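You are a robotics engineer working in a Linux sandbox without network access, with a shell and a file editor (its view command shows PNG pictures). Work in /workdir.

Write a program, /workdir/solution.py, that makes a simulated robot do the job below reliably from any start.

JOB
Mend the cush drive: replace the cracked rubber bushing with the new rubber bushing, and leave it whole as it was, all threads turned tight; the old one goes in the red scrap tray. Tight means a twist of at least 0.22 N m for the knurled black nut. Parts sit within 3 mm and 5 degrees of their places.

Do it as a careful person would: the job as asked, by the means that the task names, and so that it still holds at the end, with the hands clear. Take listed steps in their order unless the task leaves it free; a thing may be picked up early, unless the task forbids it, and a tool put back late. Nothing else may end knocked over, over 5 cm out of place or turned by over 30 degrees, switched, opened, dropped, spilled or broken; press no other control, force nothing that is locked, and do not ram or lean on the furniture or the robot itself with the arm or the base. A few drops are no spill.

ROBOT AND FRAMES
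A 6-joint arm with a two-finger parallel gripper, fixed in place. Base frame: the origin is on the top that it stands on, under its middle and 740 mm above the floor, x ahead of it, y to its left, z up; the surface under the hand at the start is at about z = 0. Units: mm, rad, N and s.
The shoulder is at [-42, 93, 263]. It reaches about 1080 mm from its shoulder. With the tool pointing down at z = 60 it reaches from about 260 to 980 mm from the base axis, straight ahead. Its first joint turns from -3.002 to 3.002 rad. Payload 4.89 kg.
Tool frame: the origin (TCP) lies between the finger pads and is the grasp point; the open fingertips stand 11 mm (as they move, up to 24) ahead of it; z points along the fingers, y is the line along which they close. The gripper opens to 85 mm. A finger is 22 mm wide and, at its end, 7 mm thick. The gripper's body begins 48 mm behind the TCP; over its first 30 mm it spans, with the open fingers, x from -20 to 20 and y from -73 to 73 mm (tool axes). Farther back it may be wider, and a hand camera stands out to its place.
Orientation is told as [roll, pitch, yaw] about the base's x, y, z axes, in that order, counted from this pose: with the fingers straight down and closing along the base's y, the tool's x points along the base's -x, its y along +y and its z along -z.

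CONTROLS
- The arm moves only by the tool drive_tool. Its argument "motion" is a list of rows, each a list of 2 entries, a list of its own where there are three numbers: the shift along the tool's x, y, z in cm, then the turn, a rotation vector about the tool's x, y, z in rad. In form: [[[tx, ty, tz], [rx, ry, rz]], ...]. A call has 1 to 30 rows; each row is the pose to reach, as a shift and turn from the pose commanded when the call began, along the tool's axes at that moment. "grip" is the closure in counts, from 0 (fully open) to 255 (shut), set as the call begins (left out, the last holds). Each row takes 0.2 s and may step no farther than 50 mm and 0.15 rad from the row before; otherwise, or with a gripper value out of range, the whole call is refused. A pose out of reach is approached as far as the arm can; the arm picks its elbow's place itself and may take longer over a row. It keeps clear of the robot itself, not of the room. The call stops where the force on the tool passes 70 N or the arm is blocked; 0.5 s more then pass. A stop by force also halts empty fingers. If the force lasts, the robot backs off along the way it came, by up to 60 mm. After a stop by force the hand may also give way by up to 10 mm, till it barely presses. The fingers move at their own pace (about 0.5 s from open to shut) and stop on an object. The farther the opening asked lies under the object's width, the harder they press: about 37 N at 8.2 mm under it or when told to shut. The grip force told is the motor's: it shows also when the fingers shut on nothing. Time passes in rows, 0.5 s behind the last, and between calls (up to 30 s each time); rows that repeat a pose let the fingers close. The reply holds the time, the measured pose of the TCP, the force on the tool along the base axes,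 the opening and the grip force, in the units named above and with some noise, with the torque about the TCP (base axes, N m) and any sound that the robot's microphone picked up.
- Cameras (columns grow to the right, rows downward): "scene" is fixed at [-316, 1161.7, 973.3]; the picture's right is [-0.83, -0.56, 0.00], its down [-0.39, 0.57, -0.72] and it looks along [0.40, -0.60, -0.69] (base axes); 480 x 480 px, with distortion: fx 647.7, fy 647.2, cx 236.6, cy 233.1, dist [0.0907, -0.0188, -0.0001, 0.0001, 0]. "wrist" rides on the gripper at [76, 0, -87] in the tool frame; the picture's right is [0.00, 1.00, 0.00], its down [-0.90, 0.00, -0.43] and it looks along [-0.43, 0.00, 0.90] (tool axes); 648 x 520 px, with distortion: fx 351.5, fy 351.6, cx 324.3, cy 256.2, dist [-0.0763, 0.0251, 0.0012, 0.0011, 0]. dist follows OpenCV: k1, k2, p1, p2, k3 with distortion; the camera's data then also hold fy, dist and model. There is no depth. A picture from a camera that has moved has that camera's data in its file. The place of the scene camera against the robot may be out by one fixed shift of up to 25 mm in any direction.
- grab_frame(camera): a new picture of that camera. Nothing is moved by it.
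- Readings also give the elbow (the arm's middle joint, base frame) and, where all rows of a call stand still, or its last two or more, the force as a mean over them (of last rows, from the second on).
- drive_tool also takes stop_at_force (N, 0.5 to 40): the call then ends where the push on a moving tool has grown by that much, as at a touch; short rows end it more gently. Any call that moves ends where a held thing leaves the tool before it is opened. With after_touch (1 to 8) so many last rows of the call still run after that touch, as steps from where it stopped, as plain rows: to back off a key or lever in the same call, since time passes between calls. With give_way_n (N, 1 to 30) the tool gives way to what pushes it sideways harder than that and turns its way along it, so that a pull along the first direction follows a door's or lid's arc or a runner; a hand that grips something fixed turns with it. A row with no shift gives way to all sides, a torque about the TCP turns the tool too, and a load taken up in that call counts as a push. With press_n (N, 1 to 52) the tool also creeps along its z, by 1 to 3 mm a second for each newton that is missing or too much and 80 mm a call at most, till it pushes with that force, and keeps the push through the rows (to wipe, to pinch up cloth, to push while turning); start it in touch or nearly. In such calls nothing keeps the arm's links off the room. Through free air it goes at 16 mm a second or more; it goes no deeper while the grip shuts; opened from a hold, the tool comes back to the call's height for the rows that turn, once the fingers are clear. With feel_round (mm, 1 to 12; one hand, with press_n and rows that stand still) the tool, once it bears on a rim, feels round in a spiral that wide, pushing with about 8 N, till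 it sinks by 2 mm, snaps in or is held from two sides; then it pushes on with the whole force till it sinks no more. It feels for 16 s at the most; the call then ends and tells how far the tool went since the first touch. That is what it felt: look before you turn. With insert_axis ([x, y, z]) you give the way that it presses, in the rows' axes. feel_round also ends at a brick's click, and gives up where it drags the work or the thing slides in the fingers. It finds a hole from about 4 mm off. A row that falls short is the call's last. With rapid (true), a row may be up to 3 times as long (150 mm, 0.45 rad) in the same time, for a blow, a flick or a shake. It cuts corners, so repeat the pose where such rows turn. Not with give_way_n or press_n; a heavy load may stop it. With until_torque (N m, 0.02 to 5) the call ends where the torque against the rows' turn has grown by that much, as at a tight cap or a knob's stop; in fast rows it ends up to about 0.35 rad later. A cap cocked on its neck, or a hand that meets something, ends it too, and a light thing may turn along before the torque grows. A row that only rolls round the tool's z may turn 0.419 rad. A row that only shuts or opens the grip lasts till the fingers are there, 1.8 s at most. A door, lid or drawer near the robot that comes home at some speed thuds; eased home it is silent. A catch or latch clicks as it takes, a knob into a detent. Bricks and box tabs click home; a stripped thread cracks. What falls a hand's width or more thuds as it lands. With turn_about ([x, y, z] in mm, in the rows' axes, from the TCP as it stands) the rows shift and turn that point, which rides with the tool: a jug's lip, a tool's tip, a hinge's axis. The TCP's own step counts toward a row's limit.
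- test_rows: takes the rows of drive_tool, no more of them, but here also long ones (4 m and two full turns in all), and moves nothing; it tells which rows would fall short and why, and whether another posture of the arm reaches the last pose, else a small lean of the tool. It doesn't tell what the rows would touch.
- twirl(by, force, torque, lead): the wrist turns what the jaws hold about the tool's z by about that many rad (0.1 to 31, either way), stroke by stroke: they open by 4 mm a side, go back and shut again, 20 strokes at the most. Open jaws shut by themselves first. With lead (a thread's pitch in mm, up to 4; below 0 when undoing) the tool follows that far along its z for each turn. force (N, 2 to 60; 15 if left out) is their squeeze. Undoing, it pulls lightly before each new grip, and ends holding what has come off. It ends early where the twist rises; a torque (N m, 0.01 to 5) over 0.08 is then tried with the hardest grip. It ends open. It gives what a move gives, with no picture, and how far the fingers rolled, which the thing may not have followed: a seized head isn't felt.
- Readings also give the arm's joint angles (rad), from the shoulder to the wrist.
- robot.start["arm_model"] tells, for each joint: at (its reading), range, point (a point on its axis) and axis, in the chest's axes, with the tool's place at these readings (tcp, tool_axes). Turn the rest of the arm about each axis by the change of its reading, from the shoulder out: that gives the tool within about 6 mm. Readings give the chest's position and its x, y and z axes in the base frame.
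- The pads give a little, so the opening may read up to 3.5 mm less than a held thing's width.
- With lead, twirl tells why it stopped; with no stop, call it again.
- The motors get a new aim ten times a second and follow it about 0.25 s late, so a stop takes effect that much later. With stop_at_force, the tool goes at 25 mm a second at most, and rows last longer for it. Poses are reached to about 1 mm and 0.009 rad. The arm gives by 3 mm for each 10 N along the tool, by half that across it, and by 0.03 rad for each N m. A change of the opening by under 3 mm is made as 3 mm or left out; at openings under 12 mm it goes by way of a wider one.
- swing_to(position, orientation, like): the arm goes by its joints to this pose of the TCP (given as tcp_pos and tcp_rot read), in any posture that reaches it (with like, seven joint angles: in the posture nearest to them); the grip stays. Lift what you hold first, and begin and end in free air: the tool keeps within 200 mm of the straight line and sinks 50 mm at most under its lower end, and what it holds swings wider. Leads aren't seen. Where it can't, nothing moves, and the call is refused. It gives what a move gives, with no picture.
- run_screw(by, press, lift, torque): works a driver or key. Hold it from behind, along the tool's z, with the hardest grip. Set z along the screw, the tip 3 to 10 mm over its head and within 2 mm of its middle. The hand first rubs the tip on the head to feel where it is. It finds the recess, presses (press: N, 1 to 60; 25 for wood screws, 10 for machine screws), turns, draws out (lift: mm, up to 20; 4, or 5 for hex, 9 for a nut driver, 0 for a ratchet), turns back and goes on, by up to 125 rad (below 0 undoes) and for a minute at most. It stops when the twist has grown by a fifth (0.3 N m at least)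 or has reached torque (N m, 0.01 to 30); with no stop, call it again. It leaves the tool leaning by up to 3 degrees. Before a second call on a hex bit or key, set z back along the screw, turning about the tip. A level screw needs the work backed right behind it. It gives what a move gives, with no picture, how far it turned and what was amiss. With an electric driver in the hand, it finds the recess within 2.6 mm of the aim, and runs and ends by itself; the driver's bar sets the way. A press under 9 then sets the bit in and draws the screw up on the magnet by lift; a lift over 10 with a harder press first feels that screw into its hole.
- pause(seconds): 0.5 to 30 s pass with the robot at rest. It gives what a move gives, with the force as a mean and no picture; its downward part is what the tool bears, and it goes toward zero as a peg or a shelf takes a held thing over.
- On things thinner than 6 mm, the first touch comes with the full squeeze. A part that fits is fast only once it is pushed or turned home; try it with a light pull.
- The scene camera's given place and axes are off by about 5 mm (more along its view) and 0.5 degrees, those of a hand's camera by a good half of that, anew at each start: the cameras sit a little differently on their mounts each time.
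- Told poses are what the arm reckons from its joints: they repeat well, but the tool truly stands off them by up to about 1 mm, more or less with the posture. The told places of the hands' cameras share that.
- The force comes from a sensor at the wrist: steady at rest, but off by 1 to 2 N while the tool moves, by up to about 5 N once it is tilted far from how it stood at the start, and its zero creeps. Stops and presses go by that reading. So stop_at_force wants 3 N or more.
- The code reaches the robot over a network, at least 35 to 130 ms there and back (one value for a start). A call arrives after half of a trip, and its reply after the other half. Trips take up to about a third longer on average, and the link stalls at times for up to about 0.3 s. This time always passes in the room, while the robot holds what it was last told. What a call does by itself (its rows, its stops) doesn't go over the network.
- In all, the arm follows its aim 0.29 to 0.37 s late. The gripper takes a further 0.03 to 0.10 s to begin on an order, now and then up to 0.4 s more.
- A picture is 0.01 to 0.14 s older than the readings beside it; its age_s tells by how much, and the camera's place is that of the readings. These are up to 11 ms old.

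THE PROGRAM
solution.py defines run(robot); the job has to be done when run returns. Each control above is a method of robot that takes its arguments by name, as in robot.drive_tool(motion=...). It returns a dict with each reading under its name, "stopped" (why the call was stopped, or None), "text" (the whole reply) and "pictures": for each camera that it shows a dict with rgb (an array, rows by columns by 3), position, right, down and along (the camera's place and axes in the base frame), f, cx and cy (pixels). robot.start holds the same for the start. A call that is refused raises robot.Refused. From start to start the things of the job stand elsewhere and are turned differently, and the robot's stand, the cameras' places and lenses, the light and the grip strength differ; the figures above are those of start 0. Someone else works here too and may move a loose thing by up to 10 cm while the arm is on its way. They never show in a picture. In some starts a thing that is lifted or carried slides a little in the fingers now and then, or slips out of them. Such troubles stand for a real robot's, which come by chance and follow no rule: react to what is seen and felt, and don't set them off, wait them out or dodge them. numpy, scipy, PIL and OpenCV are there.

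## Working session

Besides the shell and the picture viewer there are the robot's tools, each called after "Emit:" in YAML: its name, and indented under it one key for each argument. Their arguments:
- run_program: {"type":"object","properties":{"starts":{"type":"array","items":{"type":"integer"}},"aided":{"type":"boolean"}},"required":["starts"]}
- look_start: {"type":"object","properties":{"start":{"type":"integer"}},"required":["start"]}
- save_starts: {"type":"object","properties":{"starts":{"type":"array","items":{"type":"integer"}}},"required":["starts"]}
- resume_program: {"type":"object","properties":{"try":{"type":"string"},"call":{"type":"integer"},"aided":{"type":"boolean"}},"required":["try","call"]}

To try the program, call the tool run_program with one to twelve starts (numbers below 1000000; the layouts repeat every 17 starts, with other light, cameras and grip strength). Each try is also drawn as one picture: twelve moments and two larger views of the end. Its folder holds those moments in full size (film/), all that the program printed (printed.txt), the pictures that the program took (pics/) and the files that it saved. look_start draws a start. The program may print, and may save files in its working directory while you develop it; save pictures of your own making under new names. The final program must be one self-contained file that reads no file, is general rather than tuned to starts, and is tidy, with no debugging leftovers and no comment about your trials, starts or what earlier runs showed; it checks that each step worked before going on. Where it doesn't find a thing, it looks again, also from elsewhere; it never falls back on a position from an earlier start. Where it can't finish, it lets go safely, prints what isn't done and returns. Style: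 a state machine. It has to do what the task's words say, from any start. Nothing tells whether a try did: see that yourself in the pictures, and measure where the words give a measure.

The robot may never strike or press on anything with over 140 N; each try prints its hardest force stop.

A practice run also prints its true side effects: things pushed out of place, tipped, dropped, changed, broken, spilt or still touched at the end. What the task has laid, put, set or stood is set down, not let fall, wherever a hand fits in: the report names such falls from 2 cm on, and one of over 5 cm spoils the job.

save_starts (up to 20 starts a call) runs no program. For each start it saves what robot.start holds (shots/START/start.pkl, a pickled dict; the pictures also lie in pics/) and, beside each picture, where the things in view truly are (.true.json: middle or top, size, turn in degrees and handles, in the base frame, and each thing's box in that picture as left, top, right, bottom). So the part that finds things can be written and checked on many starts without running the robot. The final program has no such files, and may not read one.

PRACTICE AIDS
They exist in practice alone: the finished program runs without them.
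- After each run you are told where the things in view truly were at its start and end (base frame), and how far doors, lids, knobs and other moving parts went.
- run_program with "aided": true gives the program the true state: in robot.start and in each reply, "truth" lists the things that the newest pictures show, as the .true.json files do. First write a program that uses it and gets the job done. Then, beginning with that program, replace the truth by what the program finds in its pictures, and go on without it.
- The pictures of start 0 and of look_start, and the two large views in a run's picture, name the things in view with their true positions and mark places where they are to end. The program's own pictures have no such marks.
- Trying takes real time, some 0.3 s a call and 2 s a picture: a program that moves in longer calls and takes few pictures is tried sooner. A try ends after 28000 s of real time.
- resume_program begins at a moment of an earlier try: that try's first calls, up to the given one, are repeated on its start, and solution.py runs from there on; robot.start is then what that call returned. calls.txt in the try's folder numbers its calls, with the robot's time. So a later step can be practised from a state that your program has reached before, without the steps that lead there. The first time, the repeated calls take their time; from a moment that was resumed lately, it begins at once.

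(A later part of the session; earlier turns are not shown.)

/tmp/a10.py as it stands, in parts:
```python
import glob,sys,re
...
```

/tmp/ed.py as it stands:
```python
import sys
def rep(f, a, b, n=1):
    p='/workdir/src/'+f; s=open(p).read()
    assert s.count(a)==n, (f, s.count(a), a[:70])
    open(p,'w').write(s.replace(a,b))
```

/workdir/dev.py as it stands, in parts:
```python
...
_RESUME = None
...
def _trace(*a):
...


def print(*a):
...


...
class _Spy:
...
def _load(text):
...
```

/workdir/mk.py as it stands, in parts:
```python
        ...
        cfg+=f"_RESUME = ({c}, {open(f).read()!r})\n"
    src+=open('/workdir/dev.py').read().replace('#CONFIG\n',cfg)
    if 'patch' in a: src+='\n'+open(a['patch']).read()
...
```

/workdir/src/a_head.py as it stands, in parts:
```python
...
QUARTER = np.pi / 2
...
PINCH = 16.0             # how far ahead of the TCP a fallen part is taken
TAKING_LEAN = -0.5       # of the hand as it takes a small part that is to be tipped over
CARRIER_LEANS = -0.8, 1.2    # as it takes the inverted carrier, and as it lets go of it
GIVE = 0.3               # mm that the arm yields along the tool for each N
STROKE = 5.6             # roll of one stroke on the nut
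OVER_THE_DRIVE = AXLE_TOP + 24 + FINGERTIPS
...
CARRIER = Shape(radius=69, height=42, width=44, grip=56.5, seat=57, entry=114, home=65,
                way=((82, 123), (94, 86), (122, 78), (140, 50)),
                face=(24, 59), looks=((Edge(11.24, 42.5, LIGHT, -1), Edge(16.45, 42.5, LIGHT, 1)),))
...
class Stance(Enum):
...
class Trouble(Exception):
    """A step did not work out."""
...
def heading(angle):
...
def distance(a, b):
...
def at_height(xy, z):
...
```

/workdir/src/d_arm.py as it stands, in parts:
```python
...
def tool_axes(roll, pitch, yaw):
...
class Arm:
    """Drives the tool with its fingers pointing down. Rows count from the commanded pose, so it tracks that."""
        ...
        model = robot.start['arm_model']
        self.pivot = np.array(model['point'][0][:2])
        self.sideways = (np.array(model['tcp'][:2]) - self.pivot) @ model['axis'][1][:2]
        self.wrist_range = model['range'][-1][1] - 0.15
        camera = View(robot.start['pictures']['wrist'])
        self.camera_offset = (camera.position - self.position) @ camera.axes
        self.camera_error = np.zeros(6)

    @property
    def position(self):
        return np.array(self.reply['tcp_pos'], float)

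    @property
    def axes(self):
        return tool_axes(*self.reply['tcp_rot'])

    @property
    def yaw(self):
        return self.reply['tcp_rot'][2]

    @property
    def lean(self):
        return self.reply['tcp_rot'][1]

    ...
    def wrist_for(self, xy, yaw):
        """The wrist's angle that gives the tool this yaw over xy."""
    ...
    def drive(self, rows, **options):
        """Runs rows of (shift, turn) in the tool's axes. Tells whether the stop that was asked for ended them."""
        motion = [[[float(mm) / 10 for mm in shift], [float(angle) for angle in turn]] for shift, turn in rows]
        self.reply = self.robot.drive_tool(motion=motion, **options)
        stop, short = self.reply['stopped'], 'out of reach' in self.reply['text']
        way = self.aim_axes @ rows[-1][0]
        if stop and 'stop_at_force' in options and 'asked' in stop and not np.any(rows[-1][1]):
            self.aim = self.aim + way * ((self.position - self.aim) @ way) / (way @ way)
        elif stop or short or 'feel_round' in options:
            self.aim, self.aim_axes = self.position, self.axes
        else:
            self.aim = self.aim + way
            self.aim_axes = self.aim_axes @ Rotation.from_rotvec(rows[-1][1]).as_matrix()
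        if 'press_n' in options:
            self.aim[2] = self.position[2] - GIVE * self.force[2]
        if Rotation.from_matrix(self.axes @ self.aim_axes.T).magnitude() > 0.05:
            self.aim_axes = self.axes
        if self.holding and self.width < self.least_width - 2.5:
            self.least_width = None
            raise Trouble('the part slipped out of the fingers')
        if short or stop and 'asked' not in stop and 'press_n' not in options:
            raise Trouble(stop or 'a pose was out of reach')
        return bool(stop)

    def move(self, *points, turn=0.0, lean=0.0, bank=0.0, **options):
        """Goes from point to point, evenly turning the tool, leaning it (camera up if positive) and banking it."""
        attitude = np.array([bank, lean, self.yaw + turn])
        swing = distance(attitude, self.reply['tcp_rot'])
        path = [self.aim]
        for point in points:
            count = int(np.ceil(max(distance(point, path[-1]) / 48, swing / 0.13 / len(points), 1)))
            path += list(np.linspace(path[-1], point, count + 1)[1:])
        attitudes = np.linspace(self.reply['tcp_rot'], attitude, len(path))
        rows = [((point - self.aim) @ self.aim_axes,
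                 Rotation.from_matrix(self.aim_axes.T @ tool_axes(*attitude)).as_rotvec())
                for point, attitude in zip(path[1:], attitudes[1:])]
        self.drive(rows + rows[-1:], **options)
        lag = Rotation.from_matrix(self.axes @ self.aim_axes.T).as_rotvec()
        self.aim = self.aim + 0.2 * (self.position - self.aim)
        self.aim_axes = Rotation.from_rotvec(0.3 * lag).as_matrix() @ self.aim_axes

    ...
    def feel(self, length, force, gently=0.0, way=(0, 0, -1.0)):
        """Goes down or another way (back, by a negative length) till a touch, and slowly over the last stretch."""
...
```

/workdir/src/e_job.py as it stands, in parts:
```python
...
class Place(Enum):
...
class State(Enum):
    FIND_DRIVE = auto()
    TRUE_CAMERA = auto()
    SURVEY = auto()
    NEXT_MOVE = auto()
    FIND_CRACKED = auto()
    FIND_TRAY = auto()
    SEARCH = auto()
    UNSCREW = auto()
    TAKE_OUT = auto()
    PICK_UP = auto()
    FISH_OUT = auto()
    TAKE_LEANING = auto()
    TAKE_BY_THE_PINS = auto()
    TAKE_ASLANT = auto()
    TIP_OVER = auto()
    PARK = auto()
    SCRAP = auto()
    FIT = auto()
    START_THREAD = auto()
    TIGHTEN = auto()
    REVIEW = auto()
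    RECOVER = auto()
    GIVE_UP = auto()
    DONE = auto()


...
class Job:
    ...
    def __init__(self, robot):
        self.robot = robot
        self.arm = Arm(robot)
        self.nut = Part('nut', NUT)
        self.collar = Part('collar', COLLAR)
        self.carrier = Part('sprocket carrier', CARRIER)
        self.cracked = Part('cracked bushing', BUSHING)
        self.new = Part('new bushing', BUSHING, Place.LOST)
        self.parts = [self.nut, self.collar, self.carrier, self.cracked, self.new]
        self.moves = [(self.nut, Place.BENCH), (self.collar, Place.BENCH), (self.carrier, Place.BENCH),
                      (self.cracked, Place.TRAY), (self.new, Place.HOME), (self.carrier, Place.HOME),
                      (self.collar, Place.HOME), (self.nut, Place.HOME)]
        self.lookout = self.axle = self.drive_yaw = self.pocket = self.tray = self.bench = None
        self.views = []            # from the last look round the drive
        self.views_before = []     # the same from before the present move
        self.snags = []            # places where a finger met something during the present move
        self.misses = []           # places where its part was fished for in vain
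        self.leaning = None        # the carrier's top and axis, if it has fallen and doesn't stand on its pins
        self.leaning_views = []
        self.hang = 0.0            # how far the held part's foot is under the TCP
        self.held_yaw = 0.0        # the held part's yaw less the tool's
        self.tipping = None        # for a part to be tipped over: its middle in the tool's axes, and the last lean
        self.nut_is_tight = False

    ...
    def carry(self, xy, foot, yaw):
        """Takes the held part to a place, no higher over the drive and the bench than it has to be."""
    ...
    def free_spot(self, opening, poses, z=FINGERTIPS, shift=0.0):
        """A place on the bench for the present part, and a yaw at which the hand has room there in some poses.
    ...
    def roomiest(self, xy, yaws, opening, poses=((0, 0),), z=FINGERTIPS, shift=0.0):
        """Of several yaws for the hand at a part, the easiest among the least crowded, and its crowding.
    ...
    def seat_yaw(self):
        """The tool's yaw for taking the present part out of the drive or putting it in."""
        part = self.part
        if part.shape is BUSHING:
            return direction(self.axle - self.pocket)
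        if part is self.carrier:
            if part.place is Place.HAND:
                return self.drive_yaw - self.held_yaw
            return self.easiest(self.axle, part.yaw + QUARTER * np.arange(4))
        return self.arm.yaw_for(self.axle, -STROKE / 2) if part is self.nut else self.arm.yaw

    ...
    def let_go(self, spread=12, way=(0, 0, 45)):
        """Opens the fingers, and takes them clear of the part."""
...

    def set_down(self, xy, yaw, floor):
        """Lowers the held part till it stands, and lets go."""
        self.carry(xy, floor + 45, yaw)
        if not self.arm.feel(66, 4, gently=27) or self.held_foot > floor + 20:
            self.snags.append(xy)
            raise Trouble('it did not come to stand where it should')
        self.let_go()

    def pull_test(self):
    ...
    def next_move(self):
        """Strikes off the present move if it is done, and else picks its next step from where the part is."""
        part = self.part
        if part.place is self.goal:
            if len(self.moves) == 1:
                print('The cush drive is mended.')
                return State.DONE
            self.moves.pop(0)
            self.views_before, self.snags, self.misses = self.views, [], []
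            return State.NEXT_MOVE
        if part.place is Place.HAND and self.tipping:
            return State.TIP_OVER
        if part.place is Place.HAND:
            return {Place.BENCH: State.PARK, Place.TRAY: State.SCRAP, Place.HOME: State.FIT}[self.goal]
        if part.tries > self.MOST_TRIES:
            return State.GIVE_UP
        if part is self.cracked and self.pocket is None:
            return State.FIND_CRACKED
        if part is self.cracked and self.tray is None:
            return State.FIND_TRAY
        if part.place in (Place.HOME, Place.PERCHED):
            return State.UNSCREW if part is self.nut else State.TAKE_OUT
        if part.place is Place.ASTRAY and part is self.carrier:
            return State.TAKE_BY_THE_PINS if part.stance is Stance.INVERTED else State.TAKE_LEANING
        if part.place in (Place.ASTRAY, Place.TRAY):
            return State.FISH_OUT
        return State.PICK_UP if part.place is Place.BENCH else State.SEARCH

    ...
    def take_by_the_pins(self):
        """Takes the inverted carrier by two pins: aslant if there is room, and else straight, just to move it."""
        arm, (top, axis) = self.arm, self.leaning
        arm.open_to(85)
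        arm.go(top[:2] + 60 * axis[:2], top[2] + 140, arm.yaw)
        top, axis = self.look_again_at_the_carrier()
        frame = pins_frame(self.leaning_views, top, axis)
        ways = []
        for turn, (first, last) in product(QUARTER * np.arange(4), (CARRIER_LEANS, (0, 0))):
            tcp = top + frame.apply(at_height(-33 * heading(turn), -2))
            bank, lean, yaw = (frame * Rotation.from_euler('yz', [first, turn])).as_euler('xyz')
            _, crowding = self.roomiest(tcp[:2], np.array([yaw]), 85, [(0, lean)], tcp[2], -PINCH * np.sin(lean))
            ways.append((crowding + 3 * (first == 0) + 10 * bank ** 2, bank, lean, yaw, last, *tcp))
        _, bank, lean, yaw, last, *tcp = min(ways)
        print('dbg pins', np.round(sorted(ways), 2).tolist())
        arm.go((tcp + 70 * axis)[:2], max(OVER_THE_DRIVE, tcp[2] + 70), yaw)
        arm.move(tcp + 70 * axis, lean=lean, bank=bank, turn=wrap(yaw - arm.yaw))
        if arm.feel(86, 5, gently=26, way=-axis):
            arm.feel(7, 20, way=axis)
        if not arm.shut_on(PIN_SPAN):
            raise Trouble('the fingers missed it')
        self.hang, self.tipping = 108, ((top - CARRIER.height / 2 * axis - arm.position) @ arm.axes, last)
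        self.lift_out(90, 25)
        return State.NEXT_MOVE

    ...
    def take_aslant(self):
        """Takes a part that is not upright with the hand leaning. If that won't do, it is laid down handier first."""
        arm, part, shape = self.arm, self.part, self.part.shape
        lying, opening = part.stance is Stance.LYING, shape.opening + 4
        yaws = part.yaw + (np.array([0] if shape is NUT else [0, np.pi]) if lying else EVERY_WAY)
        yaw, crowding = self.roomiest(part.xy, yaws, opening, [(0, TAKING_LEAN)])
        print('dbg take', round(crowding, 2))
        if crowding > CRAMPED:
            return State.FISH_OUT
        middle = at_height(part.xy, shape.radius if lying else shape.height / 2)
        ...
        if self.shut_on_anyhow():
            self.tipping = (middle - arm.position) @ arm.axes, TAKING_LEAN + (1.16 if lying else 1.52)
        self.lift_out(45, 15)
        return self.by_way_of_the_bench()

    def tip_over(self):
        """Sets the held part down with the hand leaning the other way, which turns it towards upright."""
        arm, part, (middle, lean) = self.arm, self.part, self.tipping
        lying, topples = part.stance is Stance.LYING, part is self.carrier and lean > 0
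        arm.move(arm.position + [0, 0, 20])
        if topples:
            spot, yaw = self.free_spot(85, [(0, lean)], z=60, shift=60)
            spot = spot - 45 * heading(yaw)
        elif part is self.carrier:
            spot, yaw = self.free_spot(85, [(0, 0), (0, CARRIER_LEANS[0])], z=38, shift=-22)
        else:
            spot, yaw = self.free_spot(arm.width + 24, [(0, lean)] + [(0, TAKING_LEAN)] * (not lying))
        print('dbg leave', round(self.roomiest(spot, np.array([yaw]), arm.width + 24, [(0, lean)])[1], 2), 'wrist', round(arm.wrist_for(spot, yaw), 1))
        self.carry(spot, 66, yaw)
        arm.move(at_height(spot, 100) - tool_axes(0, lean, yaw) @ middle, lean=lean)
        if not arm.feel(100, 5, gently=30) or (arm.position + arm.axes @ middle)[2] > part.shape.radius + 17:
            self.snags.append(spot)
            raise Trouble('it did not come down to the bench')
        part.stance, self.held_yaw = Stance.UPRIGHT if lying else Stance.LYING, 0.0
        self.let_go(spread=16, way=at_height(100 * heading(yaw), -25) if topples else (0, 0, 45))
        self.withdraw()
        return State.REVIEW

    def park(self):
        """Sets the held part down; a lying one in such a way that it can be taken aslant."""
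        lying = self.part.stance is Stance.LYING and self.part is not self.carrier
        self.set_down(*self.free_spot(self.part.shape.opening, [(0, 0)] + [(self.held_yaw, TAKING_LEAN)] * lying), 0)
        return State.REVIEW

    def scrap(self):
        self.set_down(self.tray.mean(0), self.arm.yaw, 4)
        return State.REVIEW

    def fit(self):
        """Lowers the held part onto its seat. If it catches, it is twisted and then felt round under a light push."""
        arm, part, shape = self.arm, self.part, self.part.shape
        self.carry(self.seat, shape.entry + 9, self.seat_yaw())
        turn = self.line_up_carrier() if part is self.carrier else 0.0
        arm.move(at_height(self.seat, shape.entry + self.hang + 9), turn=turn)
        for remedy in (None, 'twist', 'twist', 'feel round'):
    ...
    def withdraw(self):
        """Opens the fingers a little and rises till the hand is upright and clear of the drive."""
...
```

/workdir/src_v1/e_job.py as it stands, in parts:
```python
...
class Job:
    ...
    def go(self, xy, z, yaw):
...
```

```bash
cd /tmp && cat > /tmp/f6.py <<'E'
from ed import rep
rep('a_head.py', """TAKING_LEAN = -0.5       # of the hand as it takes a small part that is to be tipped over
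CARRIER_LEANS = -0.8, 1.2    # as it takes the inverted carrier, and as it lets go of it
""", """TAKING_LEAN = -0.5       # of the hand as it takes a small part that is to be tipped over
PINS_LEAN = -0.8         # as it takes the inverted carrier
ROLLING_LEANS = 0.25, 1.05   # as it stands that on its rim, and as it lets go of it
""")
rep('e_job.py', """    TIP_OVER = auto()
""", """    TIP_OVER = auto()
    ROLL_OVER = auto()
    MOVE_INVERTED = auto()
""")
rep('e_job.py', """        self.tipping = None        # for a part to be tipped over: its middle in the tool's axes, and the last lean
""", """        self.middle = None         # of a part held to be turned over, in the tool's axes
        self.remedy = None         # the state that deals with that part
""")
rep('e_job.py', """        if part.place is Place.HAND and self.tipping:
            return State.TIP_OVER
        if part.place is Place.HAND:
            return {Place.BENCH: State.PARK, Place.TRAY: State.SCRAP, Place.HOME: State.FIT}[self.goal]
""", """        if part.place is Place.HAND:
            return self.remedy or {Place.BENCH: State.PARK, Place.TRAY: State.SCRAP, Place.HOME: State.FIT}[self.goal]
""")
rep('e_job.py', """        for turn, (first, last) in product(QUARTER * np.arange(4), (CARRIER_LEANS, (0, 0))):
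            tcp = top + frame.apply(at_height(-33 * heading(turn), -2))
            bank, lean, yaw = (frame * Rotation.from_euler('yz', [first, turn])).as_euler('xyz')
            _, crowding = self.roomiest(tcp[:2], np.array([yaw]), 85, [(0, lean)], tcp[2], -PINCH * np.sin(lean))
            ways.append((crowding + 3 * (first == 0) + 10 * bank ** 2, bank, lean, yaw, last, *tcp))
        _, bank, lean, yaw, last, *tcp = min(ways)
""", """        for turn, aslant in product(QUARTER * np.arange(4), (True, False)):
            tcp = top + frame.apply(at_height(-33 * heading(turn), -2))
            bank, lean, yaw = (frame * Rotation.from_euler('yz', [PINS_LEAN * aslant, turn])).as_euler('xyz')
            _, crowding = self.roomiest(tcp[:2], np.array([yaw]), 85, [(0, lean)], tcp[2], -PINCH * np.sin(lean))
            ways.append((crowding - 3 * aslant + 10 * bank ** 2, bank, lean, yaw, aslant, *tcp))
        _, bank, lean, yaw, aslant, *tcp = min(ways)
""")
rep('e_job.py', """        self.hang, self.tipping = 108, ((top - CARRIER.height / 2 * axis - arm.position) @ arm.axes, last)
""", """        self.hang, self.remedy = 112, State.ROLL_OVER if aslant else State.MOVE_INVERTED
""")
rep('e_job.py', """            self.tipping = (middle - arm.position) @ arm.axes, TAKING_LEAN + (1.16 if lying else 1.52)
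""", """            self.middle, self.remedy = (middle - arm.position) @ arm.axes, State.TIP_OVER
""")
s=open('/workdir/src/e_job.py').read()
a=s.index("    def tip_over(self):"); b=s.index("    def park(self):")
s=s[:a]+'''    def tip_over(self):
        """Sets the held part down with the hand leaning the other way, which turns it towards upright."""
        arm, part, lying = self.arm, self.part, self.part.stance is Stance.LYING
        lean = TAKING_LEAN + (1.16 if lying else 1.52)
        arm.move(arm.position + [0, 0, 20])
        spot, yaw = self.free_spot(arm.width + 24, [(0, lean)] + [(0, TAKING_LEAN)] * (not lying))
        print('dbg leave', round(self.roomiest(spot, np.array([yaw]), arm.width + 24, [(0, lean)])[1], 2), 'wrist', round(arm.wrist_for(spot, yaw), 1))
        self.carry(spot, 66, yaw)
        arm.move(at_height(spot, 100) - tool_axes(0, lean, yaw) @ self.middle, lean=lean)
        self.touch_down(spot, 100, part.shape.radius + 17 - (arm.axes @ self.middle)[2])
        part.stance, self.held_yaw = Stance.UPRIGHT if lying else Stance.LYING, 0.0
        self.let_go(spread=16)
        self.withdraw()
        return State.REVIEW

    def roll_over(self):
        """Stands the carrier on its rim, and rolls it on that till it is sure to settle on its pins."""
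        arm, (first, last) = self.arm, ROLLING_LEANS
        arm.move(arm.position + [0, 0, 20])
        spot, yaw = self.free_spot(85, [(0, last)], z=50, shift=60)
        self.carry(spot - 50 * heading(yaw), 60, yaw)
        arm.move(arm.aim, lean=first)
        self.touch_down(spot, 90, self.hang + 15)
        arc = np.linspace(arm.aim, arm.aim + at_height(70 * heading(yaw), 0), 26)[1:]
        arm.move(*arc, lean=last, press_n=6, insert_axis=list(-arm.axes[2]))
        self.let_go(spread=16, way=at_height(90 * heading(yaw), -10))
        self.withdraw()
        return State.REVIEW

    def move_inverted(self):
        """Puts the inverted carrier where it can be taken aslant."""
        self.arm.move(self.arm.position + [0, 0, 20])
        spot, yaw = self.free_spot(85, [(0, 0), (0, PINS_LEAN)], z=38, shift=-22)
        self.carry(spot - 33 * heading(yaw), 60, yaw)
        self.touch_down(spot, 150, self.hang)
        self.let_go(spread=16)
        return State.REVIEW

'''+s[b:]
open('/workdir/src/e_job.py','w').write(s)
rep('e_job.py', '''    def set_down(self, xy, yaw, floor):
        """Lowers the held part till it stands, and lets go."""
        self.carry(xy, floor + 45, yaw)
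        if not self.arm.feel(66, 4, gently=27) or self.held_foot > floor + 20:
            self.snags.append(xy)
            raise Trouble('it did not come to stand where it should')
        self.let_go()
''', '''    def touch_down(self, xy, length, highest):
        """Lowers the held part till it is borne, which has to be with the TCP under a given height."""
        if not self.arm.feel(length, 4, gently=27) or self.arm.position[2] > highest:
            self.snags.append(xy)
            raise Trouble('it did not come to stand where it should')

    def set_down(self, xy, yaw, floor):
        self.carry(xy, floor + 45, yaw)
        self.touch_down(xy, 66, floor + self.hang + 20)
        self.let_go()
''')
rep('e_job.py', "        self.tipping = None\n", "        self.remedy = None\n")
E
python3 f6.py; cd /workdir; ls runs/043_start8/state_*; cat > /tmp/p7.py <<'E'
# experiment: resume while the carrier is held by its pins
_old_run = run
def run(robot):
    spy = _Spy(robot)
    job = Job.__new__(Job); job.__dict__, armdict = _load(_RESUME[1])
    job.robot = spy; job.arm = arm = Arm.__new__(Arm); arm.__dict__ = armdict; arm.robot = spy
    arm.reply = spy.last = robot.start; spy.job = job; arm.aim, arm.aim_axes = arm.position, arm.axes; arm.least_width = 67
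    job.hang = 112; first, last = ROLLING_LEANS; yaw = arm.yaw
    def show(w):
        g = spy.grab_frame(camera='wrist'); t = [t for t in g['truth'] if 'carrier' in t['name']]
        print(w, arm.position, arm.lean, arm.width, arm.force, t and (t[0]['centre'], t[0]['tilt']))
    show('start')
    arm.move(arm.aim, lean=first); show('leant')
    job.touch_down(arm.position[:2], 90, job.hang + 15); show('down')
    arc = np.linspace(arm.aim, arm.aim + at_height(70 * heading(yaw), 0), 26)[1:]
    arm.move(*arc, lean=last, press_n=6, insert_axis=list(-arm.axes[2])); show('rolled')
    job.let_go(spread=16, way=at_height(90 * heading(yaw), -10)); show('gone')
    job.withdraw(); show('up')
E
python3 mk.py resume=043_start8:552 patch=/tmp/p7.py
```

```text
runs/043_start8/state_128.txt
runs/043_start8/state_157.txt
runs/043_start8/state_166.txt
runs/043_start8/state_17.txt
runs/043_start8/state_196.txt
runs/043_start8/state_205.txt
runs/043_start8/state_237.txt
runs/043_start8/state_243.txt
runs/043_start8/state_278.txt
runs/043_start8/state_287.txt
runs/043_start8/state_316.txt
runs/043_start8/state_325.txt
runs/043_start8/state_356.txt
runs/043_start8/state_362.txt
runs/043_start8/state_397.txt
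runs/043_start8/state_406.txt
runs/043_start8/state_430.txt
runs/043_start8/state_438.txt
runs/043_start8/state_469.txt
runs/043_start8/state_478.txt
runs/043_start8/state_511.txt
runs/043_start8/state_517.txt
runs/043_start8/state_546.txt
runs/043_start8/state_552.txt
runs/043_start8/state_585.txt
runs/043_start8/state_591.txt
runs/043_start8/state_628.txt
runs/043_start8/state_634.txt
runs/043_start8/state_669.txt
runs/043_start8/state_675.txt
runs/043_start8/state_69.txt
runs/043_start8/state_704.txt
runs/043_start8/state_96.txt
1842 lines
```

Emit:
resume_program:
  try: "043_start8"
  call: 565
  aided: true

```text
start 8: the program ran to its end; ended at 884 s after 14 calls; force stops 0; side effects: none; picture: runs/054_start8/film.png
truly, at the start (base frame, mm): new rubber bushing middle [257.0, -360.0, 16.0], turned -82.0 degrees; black rubber bushing middle [463.0, -357.0, 61.0], turned 135.0 degrees; gold sprocket carrier middle [421.0, -357.0, 78.0], turned 135.0 degrees; axle collar middle [421.0, -357.0, 108.0], turned 135.0 degrees; knurled black nut middle [421.0, -357.0, 124.0], turned 135.0 degrees; red scrap tray inside top [283.0, -198.0, 4.0], turned 135.0 degrees; small yellow marked gear middle [414.0, -25.0, 9.0], turned 130.0 degrees
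truly, at the end (base frame, mm): new rubber bushing middle [257.0, -360.0, 16.0], turned -82.0 degrees; black rubber bushing middle [379.0, -357.0, 61.0], turned 135.0 degrees; black rubber bushing middle [421.0, -399.0, 61.0], turned 135.0 degrees; black rubber bushing middle [462.0, -358.0, 61.0], turned 135.0 degrees; gold sprocket carrier middle [560.0, -151.0, 21.0], turned -88.0 degrees; axle collar middle [445.0, -180.0, 9.0], turned 8.0 degrees; knurled black nut middle [529.0, -469.0, 7.0], turned -139.0 degrees; cracked rubber bushing middle [421.0, -315.0, 61.0], turned 135.0 degrees; blue brake shoes box middle [772.0, -350.0, 16.0], turned 139.0 degrees; small yellow marked gear middle [414.0, -25.0, 9.0], turned 130.0 degrees; red scrap tray middle [283.0, -198.0, 15.0], turned 135.0 degrees
start [ 562.6 -120.6  174.4] -0.002 71.2 [-0.4 -0.2 -5.3] ([560.0, -115.0, 132.0], 105)
leant [ 563.1 -120.7  174.7] 0.251 71.2 [-0.6  0.7 -5.5] ([560.0, -106.0, 134.0], 93)
down [ 562.5 -120.   109.9] 0.253 71.2 [-0.5  0.6 -2.8] ([559.0, -105.0, 69.0], 94)
rolled [ 565.1 -169.7   72. ] 1.059 70.8 [ 0.6  2.4 -3.5] ([560.0, -132.0, 51.0], 55)
gone [ 568.4 -242.    59.7] 1.056 85.2 [ 0.7  3.9 -2.6] ([560.0, -151.0, 21.0], 0)
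up [ 567.8 -217.5  182.8] 0.001 85.2 [-0.5 -0.5 -0.4] ([560.0, -151.0, 21.0], 0)
```

```bash
cd /tmp && cat > /tmp/f7.py <<'E'
from ed import rep
rep('d_arm.py', """        if Rotation.from_matrix(self.axes @ self.aim_axes.T).magnitude() > 0.05:
            self.aim_axes = self.axes
""", """        if distance(self.lag, 0) > 0.05:
            self.aim_axes = self.axes
        if distance(self.aim, self.position) > 5 + GIVE * distance(self.force, 0):
            self.aim = self.position
""")
rep('d_arm.py', """        lag = Rotation.from_matrix(self.axes @ self.aim_axes.T).as_rotvec()
""", "")
rep('d_arm.py', "Rotation.from_rotvec(0.3 * lag)", "Rotation.from_rotvec(0.3 * self.lag)")
rep('d_arm.py', """    @property
    def yaw(self):
""", """    @property
    def lag(self):
        \"\"\"The turn from the commanded attitude to the measured one.\"\"\"
        return Rotation.from_matrix(self.axes @ self.aim_axes.T).as_rotvec()

    @property
    def yaw(self):
""")
E
python3 f7.py; cd /workdir; sed -e 's/rng.uniform(70, 84), rng.uniform(123, 135)/rng.uniform(79, 86), rng.uniform(128, 140)/; s/_exp_fit, 9/_exp_fit, 14/; s/>= 7 else/>= 6 else/' /tmp/p5.py > /tmp/p8.py
python3 - <<'E'
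s=open('/workdir/dev.py').read()
if '_drive0' not in s:
    s=s.replace("def run(robot):\n    spy", '''_drive0 = Arm.drive
def _drive1(arm, rows, **o):
    aim, ax = arm.aim + arm.aim_axes @ rows[-1][0], arm.aim_axes @ Rotation.from_rotvec(rows[-1][1]).as_matrix()
    stop = _drive0(arm, rows, **o)
    d, a = distance(aim, arm.position), Rotation.from_matrix(ax.T @ arm.axes).magnitude()
    if not stop and 'press_n' not in o and (d > 3 or a > 0.03): _trace('dbg lag', round(d, 1), round(a, 3))
    return stop
Arm.drive = _drive1


def run(robot):
    spy''',1)
    open('/workdir/dev.py','w').write(s)
s=open('/tmp/a10.py').read().replace("'TAKE_LEANING':'L'","'TAKE_LEANING':'L','TAKE_BY_THE_PINS':'B','ROLL_OVER':'R','MOVE_INVERTED':'M'").replace(r"(\w+) side (\d+)",r"([\w ]+?) side (-?\d+)"); open('/tmp/a10.py','w').write(s)
E
python3 mk.py patch=/tmp/p8.py
```

```text
1858 lines
```

Emit:
run_program:
  starts: [8,37,0,10,14,5]
  aided: true

```text
start 8: the program ran to its end; ended at 880 s after 576 calls; force stops 0; side effects: none; picture: runs/055_start8/film.png
truly, at the start (base frame, mm): new rubber bushing middle [257.0, -360.0, 16.0], turned -82.0 degrees; black rubber bushing middle [463.0, -357.0, 61.0], turned 135.0 degrees; gold sprocket carrier middle [421.0, -357.0, 78.0], turned 135.0 degrees; axle collar middle [421.0, -357.0, 108.0], turned 135.0 degrees; knurled black nut middle [421.0, -357.0, 124.0], turned 135.0 degrees; red scrap tray inside top [283.0, -198.0, 4.0], turned 135.0 degrees; small yellow marked gear middle [414.0, -25.0, 9.0], turned 130.0 degrees
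truly, at the end (base frame, mm): new rubber bushing middle [257.0, -360.0, 16.0], turned -82.0 degrees; black rubber bushing middle [379.0, -357.0, 61.0], turned 135.0 degrees; black rubber bushing middle [421.0, -399.0, 61.0], turned 135.0 degrees; black rubber bushing middle [463.0, -358.0, 61.0], turned 135.0 degrees; gold sprocket carrier middle [484.0, -295.0, 42.0], turned 10.0 degrees; axle collar middle [597.0, -393.0, 9.0], turned 150.0 degrees; knurled black nut middle [526.0, -464.0, 7.0], turned -140.0 degrees; cracked rubber bushing middle [420.0, -316.0, 61.0], turned 135.0 degrees; red scrap tray inside top [283.0, -198.0, 4.0], turned 135.0 degrees; red scrap tray middle [283.0, -198.0, 15.0], turned 135.0 degrees; leaflet middle [138.0, -547.0, 133.0], turned 148.0 degrees; blue brake shoes box middle [725.0, -364.0, 16.0], turned 137.0 degrees
TAKE_BY_THE_PINS (sprocket carrier): the part slipped out of the fingers
TAKE_BY_THE_PINS (sprocket carrier): the part slipped out of the fingers
ROLL_OVER (sprocket carrier): a pose was out of reach

start 37: the program ran to its end; ended at 857 s after 575 calls; force stops 0; side effects: none; picture: runs/055_start37/film.png
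truly, at the start (base frame, mm): new rubber bushing middle [398.0, -404.0, 16.0], turned 25.0 degrees; black rubber bushing middle [576.0, -315.0, 61.0], turned -45.0 degrees; black rubber bushing middle [492.0, -315.0, 61.0], turned -45.0 degrees; gold sprocket carrier middle [534.0, -315.0, 78.0], turned -45.0 degrees; axle collar middle [534.0, -315.0, 108.0], turned -45.0 degrees; knurled black nut middle [534.0, -315.0, 124.0], turned -45.0 degrees; cracked rubber bushing middle [534.0, -357.0, 61.0], turned -45.0 degrees; red scrap tray inside top [672.0, -474.0, 4.0], turned -45.0 degrees; blue brake shoes box middle [230.0, -308.0, 16.0], turned -43.0 degrees; leaflet middle [699.0, -62.0, 133.0], turned -61.0 degrees
truly, at the end (base frame, mm): new rubber bushing middle [385.0, -394.0, 16.0], turned 28.0 degrees; black rubber bushing middle [576.0, -315.0, 61.0], turned -45.0 degrees; black rubber bushing middle [534.0, -273.0, 61.0], turned -45.0 degrees; black rubber bushing middle [492.0, -315.0, 61.0], turned -45.0 degrees; gold sprocket carrier middle [469.0, -377.0, 43.0], turned 105.0 degrees; axle collar middle [381.0, -251.0, 9.0], turned -60.0 degrees; knurled black nut middle [450.0, -182.0, 7.0], turned -4.0 degrees; cracked rubber bushing middle [534.0, -357.0, 61.0], turned -48.0 degrees; red scrap tray inside top [672.0, -474.0, 4.0], turned -45.0 degrees; leaflet middle [699.0, -62.0, 133.0], turned -61.0 degrees; red scrap tray middle [672.0, -474.0, 15.0], turned -45.0 degrees; blue brake shoes box middle [230.0, -308.0, 16.0], turned -43.0 degrees

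start 0: the program ran to its end; ended at 837 s after 538 calls; force stops 0; side effects: none; picture: runs/055_start0/film.png
truly, at the start (base frame, mm): new rubber bushing middle [278.0, 594.0, 16.0], turned -83.0 degrees; black rubber bushing middle [125.0, 630.0, 61.0], turned -90.0 degrees; gold sprocket carrier middle [155.0, 600.0, 78.0], turned -90.0 degrees; axle collar middle [155.0, 600.0, 108.0], turned -90.0 degrees; knurled black nut middle [155.0, 600.0, 124.0], turned -90.0 degrees; red scrap tray inside top [140.0, 390.0, 4.0], turned -90.0 degrees; leaflet middle [474.0, 552.0, 133.0], turned -81.0 degrees; red scrap tray middle [140.0, 390.0, 15.0], turned -90.0 degrees
truly, at the end (base frame, mm): new rubber bushing middle [278.0, 594.0, 16.0], turned -83.0 degrees; black rubber bushing middle [185.0, 570.0, 61.0], turned -90.0 degrees; black rubber bushing middle [185.0, 630.0, 61.0], turned -90.0 degrees; black rubber bushing middle [125.0, 630.0, 61.0], turned -84.0 degrees; gold sprocket carrier middle [-49.0, 574.0, 21.0], turned 29.0 degrees; axle collar middle [272.0, 456.0, 9.0], turned -105.0 degrees; knurled black nut middle [155.0, 752.0, 7.0], turned -4.0 degrees; cracked rubber bushing middle [126.0, 571.0, 61.0], turned -91.0 degrees; red scrap tray inside top [140.0, 377.0, 4.0], turned -86.0 degrees; red scrap tray middle [140.0, 377.0, 15.0], turned -86.0 degrees; leaflet middle [474.0, 552.0, 133.0], turned -81.0 degrees; blue brake shoes box middle [-55.0, 820.0, 16.0], turned -88.0 degrees

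start 10: the program ran to its end; ended at 830 s after 551 calls; force stops 0; side effects: cd carrier on the floor; picture: runs/055_start10/film.png
truly, at the start (base frame, mm): new rubber bushing middle [893.0, -121.0, 16.0], turned -179.0 degrees; black rubber bushing middle [630.0, -85.0, 61.0], turned -180.0 degrees; black rubber bushing middle [630.0, -25.0, 61.0], turned -180.0 degrees; gold sprocket carrier middle [600.0, -55.0, 78.0], turned -180.0 degrees; axle collar middle [600.0, -55.0, 108.0], turned -180.0 degrees; knurled black nut middle [600.0, -55.0, 124.0], turned -180.0 degrees; cracked rubber bushing middle [570.0, -25.0, 61.0], turned -180.0 degrees; red scrap tray inside top [390.0, -40.0, 4.0], turned -180.0 degrees; small yellow marked gear middle [360.0, 175.0, 9.0], turned 175.0 degrees; red scrap tray middle [390.0, -40.0, 15.0], turned -180.0 degrees
truly, at the end (base frame, mm): new rubber bushing middle [893.0, -121.0, 16.0], turned -179.0 degrees; black rubber bushing middle [570.0, -85.0, 61.0], turned -180.0 degrees; black rubber bushing middle [630.0, -85.0, 61.0], turned -180.0 degrees; black rubber bushing middle [630.0, -25.0, 61.0], turned -180.0 degrees; axle collar middle [756.0, -95.0, 9.0], turned 180.0 degrees; knurled black nut middle [796.0, 0.0, 7.0], turned -24.0 degrees; cracked rubber bushing middle [570.0, -25.0, 61.0], turned -180.0 degrees; red scrap tray inside top [390.0, -40.0, 4.0], turned -180.0 degrees; leaflet middle [660.0, -318.0, 133.0], turned 174.0 degrees; red scrap tray middle [390.0, -40.0, 15.0], turned -180.0 degrees
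PARK (nut): the part slipped out of the fingers
PICK_UP (sprocket carrier): it has been moved
TAKE_BY_THE_PINS (sprocket carrier): the part slipped out of the fingers
SEARCH (sprocket carrier): it is nowhere to be seen within reach
SEARCH (sprocket carrier): it is nowhere to be seen within reach
Not done: the sprocket carrier was to be home in the drive, and is out of sight.

start 14: the program ran to its end; ended at 795 s after 523 calls; force stops 0; side effects: cd carrier on the floor; picture: runs/055_start14/film.png
truly, at the start (base frame, mm): new rubber bushing middle [348.0, 360.0, 16.0], turned 40.0 degrees; black rubber bushing middle [357.0, 449.0, 61.0], turned -135.0 degrees; gold sprocket carrier middle [357.0, 491.0, 78.0], turned -135.0 degrees; axle collar middle [357.0, 491.0, 108.0], turned -135.0 degrees; knurled black nut middle [357.0, 491.0, 124.0], turned -135.0 degrees; cracked rubber bushing middle [315.0, 491.0, 61.0], turned -135.0 degrees; red scrap tray inside top [198.0, 354.0, 4.0], turned -135.0 degrees; leaflet middle [488.0, 238.0, 133.0], turned -144.0 degrees
truly, at the end (base frame, mm): new rubber bushing middle [348.0, 360.0, 16.0], turned 40.0 degrees; black rubber bushing middle [357.0, 449.0, 61.0], turned -135.0 degrees; black rubber bushing middle [399.0, 491.0, 61.0], turned -135.0 degrees; black rubber bushing middle [357.0, 534.0, 61.0], turned -136.0 degrees; gold sprocket carrier middle [-623.0, 1472.0, -719.0], turned 54.0 degrees; axle collar middle [413.0, 651.0, 9.0], turned -135.0 degrees; knurled black nut middle [481.0, 583.0, 7.0], turned -63.0 degrees; cracked rubber bushing middle [315.0, 492.0, 61.0], turned -135.0 degrees; red scrap tray inside top [170.0, 333.0, 4.0], turned -113.0 degrees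; leaflet middle [488.0, 238.0, 133.0], turned -144.0 degrees; red scrap tray middle [170.0, 333.0, 15.0], turned -113.0 degrees
SEARCH (sprocket carrier): it is nowhere to be seen within reach
SEARCH (sprocket carrier): it is nowhere to be seen within reach
Not done: the sprocket carrier was to be home in the drive, and is out of sight.

start 5: the program ran to its end; ended at 1080 s after 694 calls; force stops 0; side effects: none; picture: runs/055_start5/film.png
truly, at the start (base frame, mm): new rubber bushing middle [463.0, -139.0, 16.0], turned -42.0 degrees; black rubber bushing middle [570.0, -115.0, 61.0], turned 0.0 degrees; black rubber bushing middle [570.0, -175.0, 61.0], turned 0.0 degrees; gold sprocket carrier middle [600.0, -145.0, 78.0], turned 0.0 degrees; axle collar middle [600.0, -145.0, 108.0], turned 0.0 degrees; knurled black nut middle [600.0, -145.0, 124.0], turned 0.0 degrees; cracked rubber bushing middle [630.0, -175.0, 61.0], turned 0.0 degrees; red scrap tray inside top [810.0, -160.0, 4.0], turned 0.0 degrees; leaflet middle [709.0, 156.0, 133.0], turned 7.0 degrees
truly, at the end (base frame, mm): black rubber bushing middle [630.0, -115.0, 61.0], turned 0.0 degrees; black rubber bushing middle [571.0, -116.0, 61.0], turned 0.0 degrees; black rubber bushing middle [570.0, -175.0, 61.0], turned 0.0 degrees; gold sprocket carrier middle [374.0, -154.0, 29.0], turned -171.0 degrees; axle collar middle [712.0, -289.0, 9.0], turned 0.0 degrees; knurled black nut middle [448.0, -234.0, 7.0], turned 57.0 degrees; cracked rubber bushing middle [629.0, -175.0, 61.0], turned -9.0 degrees; red scrap tray inside top [812.0, -160.0, 4.0], turned -1.0 degrees; red scrap tray middle [812.0, -160.0, 15.0], turned -1.0 degrees; leaflet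 middle [709.0, 156.0, 133.0], turned 7.0 degrees; blue brake shoes box middle [380.0, -355.0, 16.0], turned 2.0 degrees
TAKE_BY_THE_PINS (sprocket carrier): stopped in row 2: the held thing left the tool; the commanded pose is now the measured one
```

```bash
cd /workdir && ls && ls -d runs/* 2>/dev/null | tail -20; wc -l src/*.py; cat mk.py; cat tr.sh
```

```text
an.py
dev.py
exp.py
explib.py
mk.py
mont.py
pics
queue.txt
runs
shots
slips.py
solution.py
src
src_v1
src_v2
src_v3
src_v4
start0
tr.sh
tv.py
view
vis0.py
runs/052_start109
runs/052_start116
runs/052_start128
runs/052_start137
runs/052_start146
runs/052_start148
runs/052_start159
runs/052_start184
runs/052_start186
runs/052_start190
runs/052_start194
runs/052_start197
runs/053_start8
runs/054_start8
runs/055_start0
runs/055_start10
runs/055_start14
runs/055_start37
runs/055_start5
runs/055_start8
  175 src/a_head.py
  395 src/b_vision.py
   66 src/c_bench.py
  204 src/d_arm.py
  833 src/e_job.py
    4 src/z_tail.py
 1677 total
"""mk.py [final] | [stop=STATE] [resume=runs/xxx:call] [patch=file]"""
import sys, glob
src=''.join(open(f).read() for f in sorted(glob.glob('/workdir/src/*.py')))
a=dict(x.split('=') if '=' in x else (x,1) for x in sys.argv[1:])
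if 'final' not in a:
    cfg=''
    if 'stop' in a: cfg+=f"_STOP_AT = {a['stop']!r}\n"
    if 'drop' in a:
        n,seed,*p=a['drop'].split(','); cfg+=f"_DROP = {dict(n=int(n),seed=int(seed),p=dict(zip(['nut','collar','sprocket carrier','cracked bushing','new bushing'],map(float,p))))!r}\n"
    if 'resume' in a:
        r,c=a['resume'].split(':'); f=glob.glob(f'/workdir/runs/{r}*/**/state_{c}.txt',recursive=True)[0]
        cfg+=f"_RESUME = ({c}, {open(f).read()!r})\n"
    src+=open('/workdir/dev.py').read().replace('#CONFIG\n',cfg)
    if 'patch' in a: src+='\n'+open(a['patch']).read()
else:
    src=''.join(l for l in src.splitlines(True) if not l.lstrip().startswith("print('dbg"))
compile(src,'s','exec'); open('/workdir/solution.py','w').write(src); print(len(src.split('\n')),'lines')
#!/bin/bash
# tr.sh RUN [FROM]: the trace without the moves of reviews
awk "/${2:-==}/,0" runs/$1*/trace.txt | awk '/== REVIEW/{r=1} /^== [^R]|^--/{r=0} !(r && /^  [0-9]/)' | grep -v "dbg lying" | sed "s/stopped in row/row/; s/'stop_at_force'/'f'/" | cut -c1-${3:-170}
```

```bash
cd /workdir && python3 /tmp/a10.py 055 2>&1 | tail -80; ls /tmp/*.py
```

```text
055_start0: UkrOkrOkrSPr | s (91,44,36) SLkrSPr | s (227,21,180) SBRrSPr | s (88,42,46) SLkrSPr | s (209,21,0) SPr | s (278,21,180) SBRrSPr | s (206,21,180) 
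055_start10: Uk!rFkrOkrOkrSP!rSPr | s (87,42,46) SLkrSPr | s (171,21,180) SB!rSBRrSPr | s (935,-719,0) S!rS!rG
055_start14: UkrOkrOkrSPr | s (212,21,180) SBRrSPr | s (256,21,180) SBRrSPr | s (136,25,7) SLkrSPr | s (1387,-719,0) S!rS!rG
055_start37: UkrOkrOkrSPr | s (92,43,46) SLkrSPr | s [] SBRrSPr | s (87,45,38) SLkrSPr | s (88,42,46) SLkrSPr | s (93,43,47) SLkrSPr | s (91,43,46) 
055_start5: UkrOkrOkrSPr | s (241,21,180) SBMrSB!rSBMrSBRrSPr | s (86,76,13) SLkrSPr | s (133,25,7) SLkrSPr | s (121,32,21) SLkrSPr | s [] SBRrSPr | s (226,29,14) 
055_start8: UkrOkrOkrSPr | s (253,21,180) SB!rSB!rSBR!rSPr | s (284,21,0) SPr | s (220,23,175) SBRrSPr | s (93,45,49) SLkrSPr | s (139,21,0) SPr | s (89,42,46) 
/tmp/a.py
/tmp/a1.py
/tmp/a10.py
/tmp/a2.py
/tmp/a3.py
/tmp/a4.py
/tmp/a5.py
/tmp/a6.py
/tmp/a7.py
/tmp/a8.py
/tmp/a9.py
/tmp/b.py
/tmp/b1.py
/tmp/b2.py
/tmp/c1.py
/tmp/c2.py
/tmp/c3.py
/tmp/cal.py
/tmp/col.py
/tmp/e1.py
/tmp/e2.py
/tmp/e3.py
/tmp/e4.py
/tmp/e5.py
/tmp/e50.py
/tmp/e51.py
/tmp/e52.py
/tmp/e53.py
/tmp/e54.py
/tmp/e6.py
/tmp/ed.py
/tmp/f1.py
/tmp/f2.py
/tmp/f3.py
/tmp/f4.py
/tmp/f5.py
/tmp/f6.py
/tmp/f7.py
/tmp/g1.py
/tmp/g2.py
/tmp/geo.py
/tmp/m1.py
/tmp/m2.py
/tmp/m3.py
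/tmp/mem.py
/tmp/p1.py
/tmp/p2.py
/tmp/p3.py
/tmp/p4.py
/tmp/p5.py
/tmp/p6.py
/tmp/p7.py
/tmp/p8.py
/tmp/s1.py
/tmp/spots.py
/tmp/t1.py
/tmp/t2.py
/tmp/t3.py
/tmp/t4.py
/tmp/t5.py
/tmp/t6.py
/tmp/t7.py
/tmp/t8.py
/tmp/v1.py
/tmp/v2.py
/tmp/v3.py
/tmp/v4.py
/tmp/v5.py
/tmp/v6.py
```

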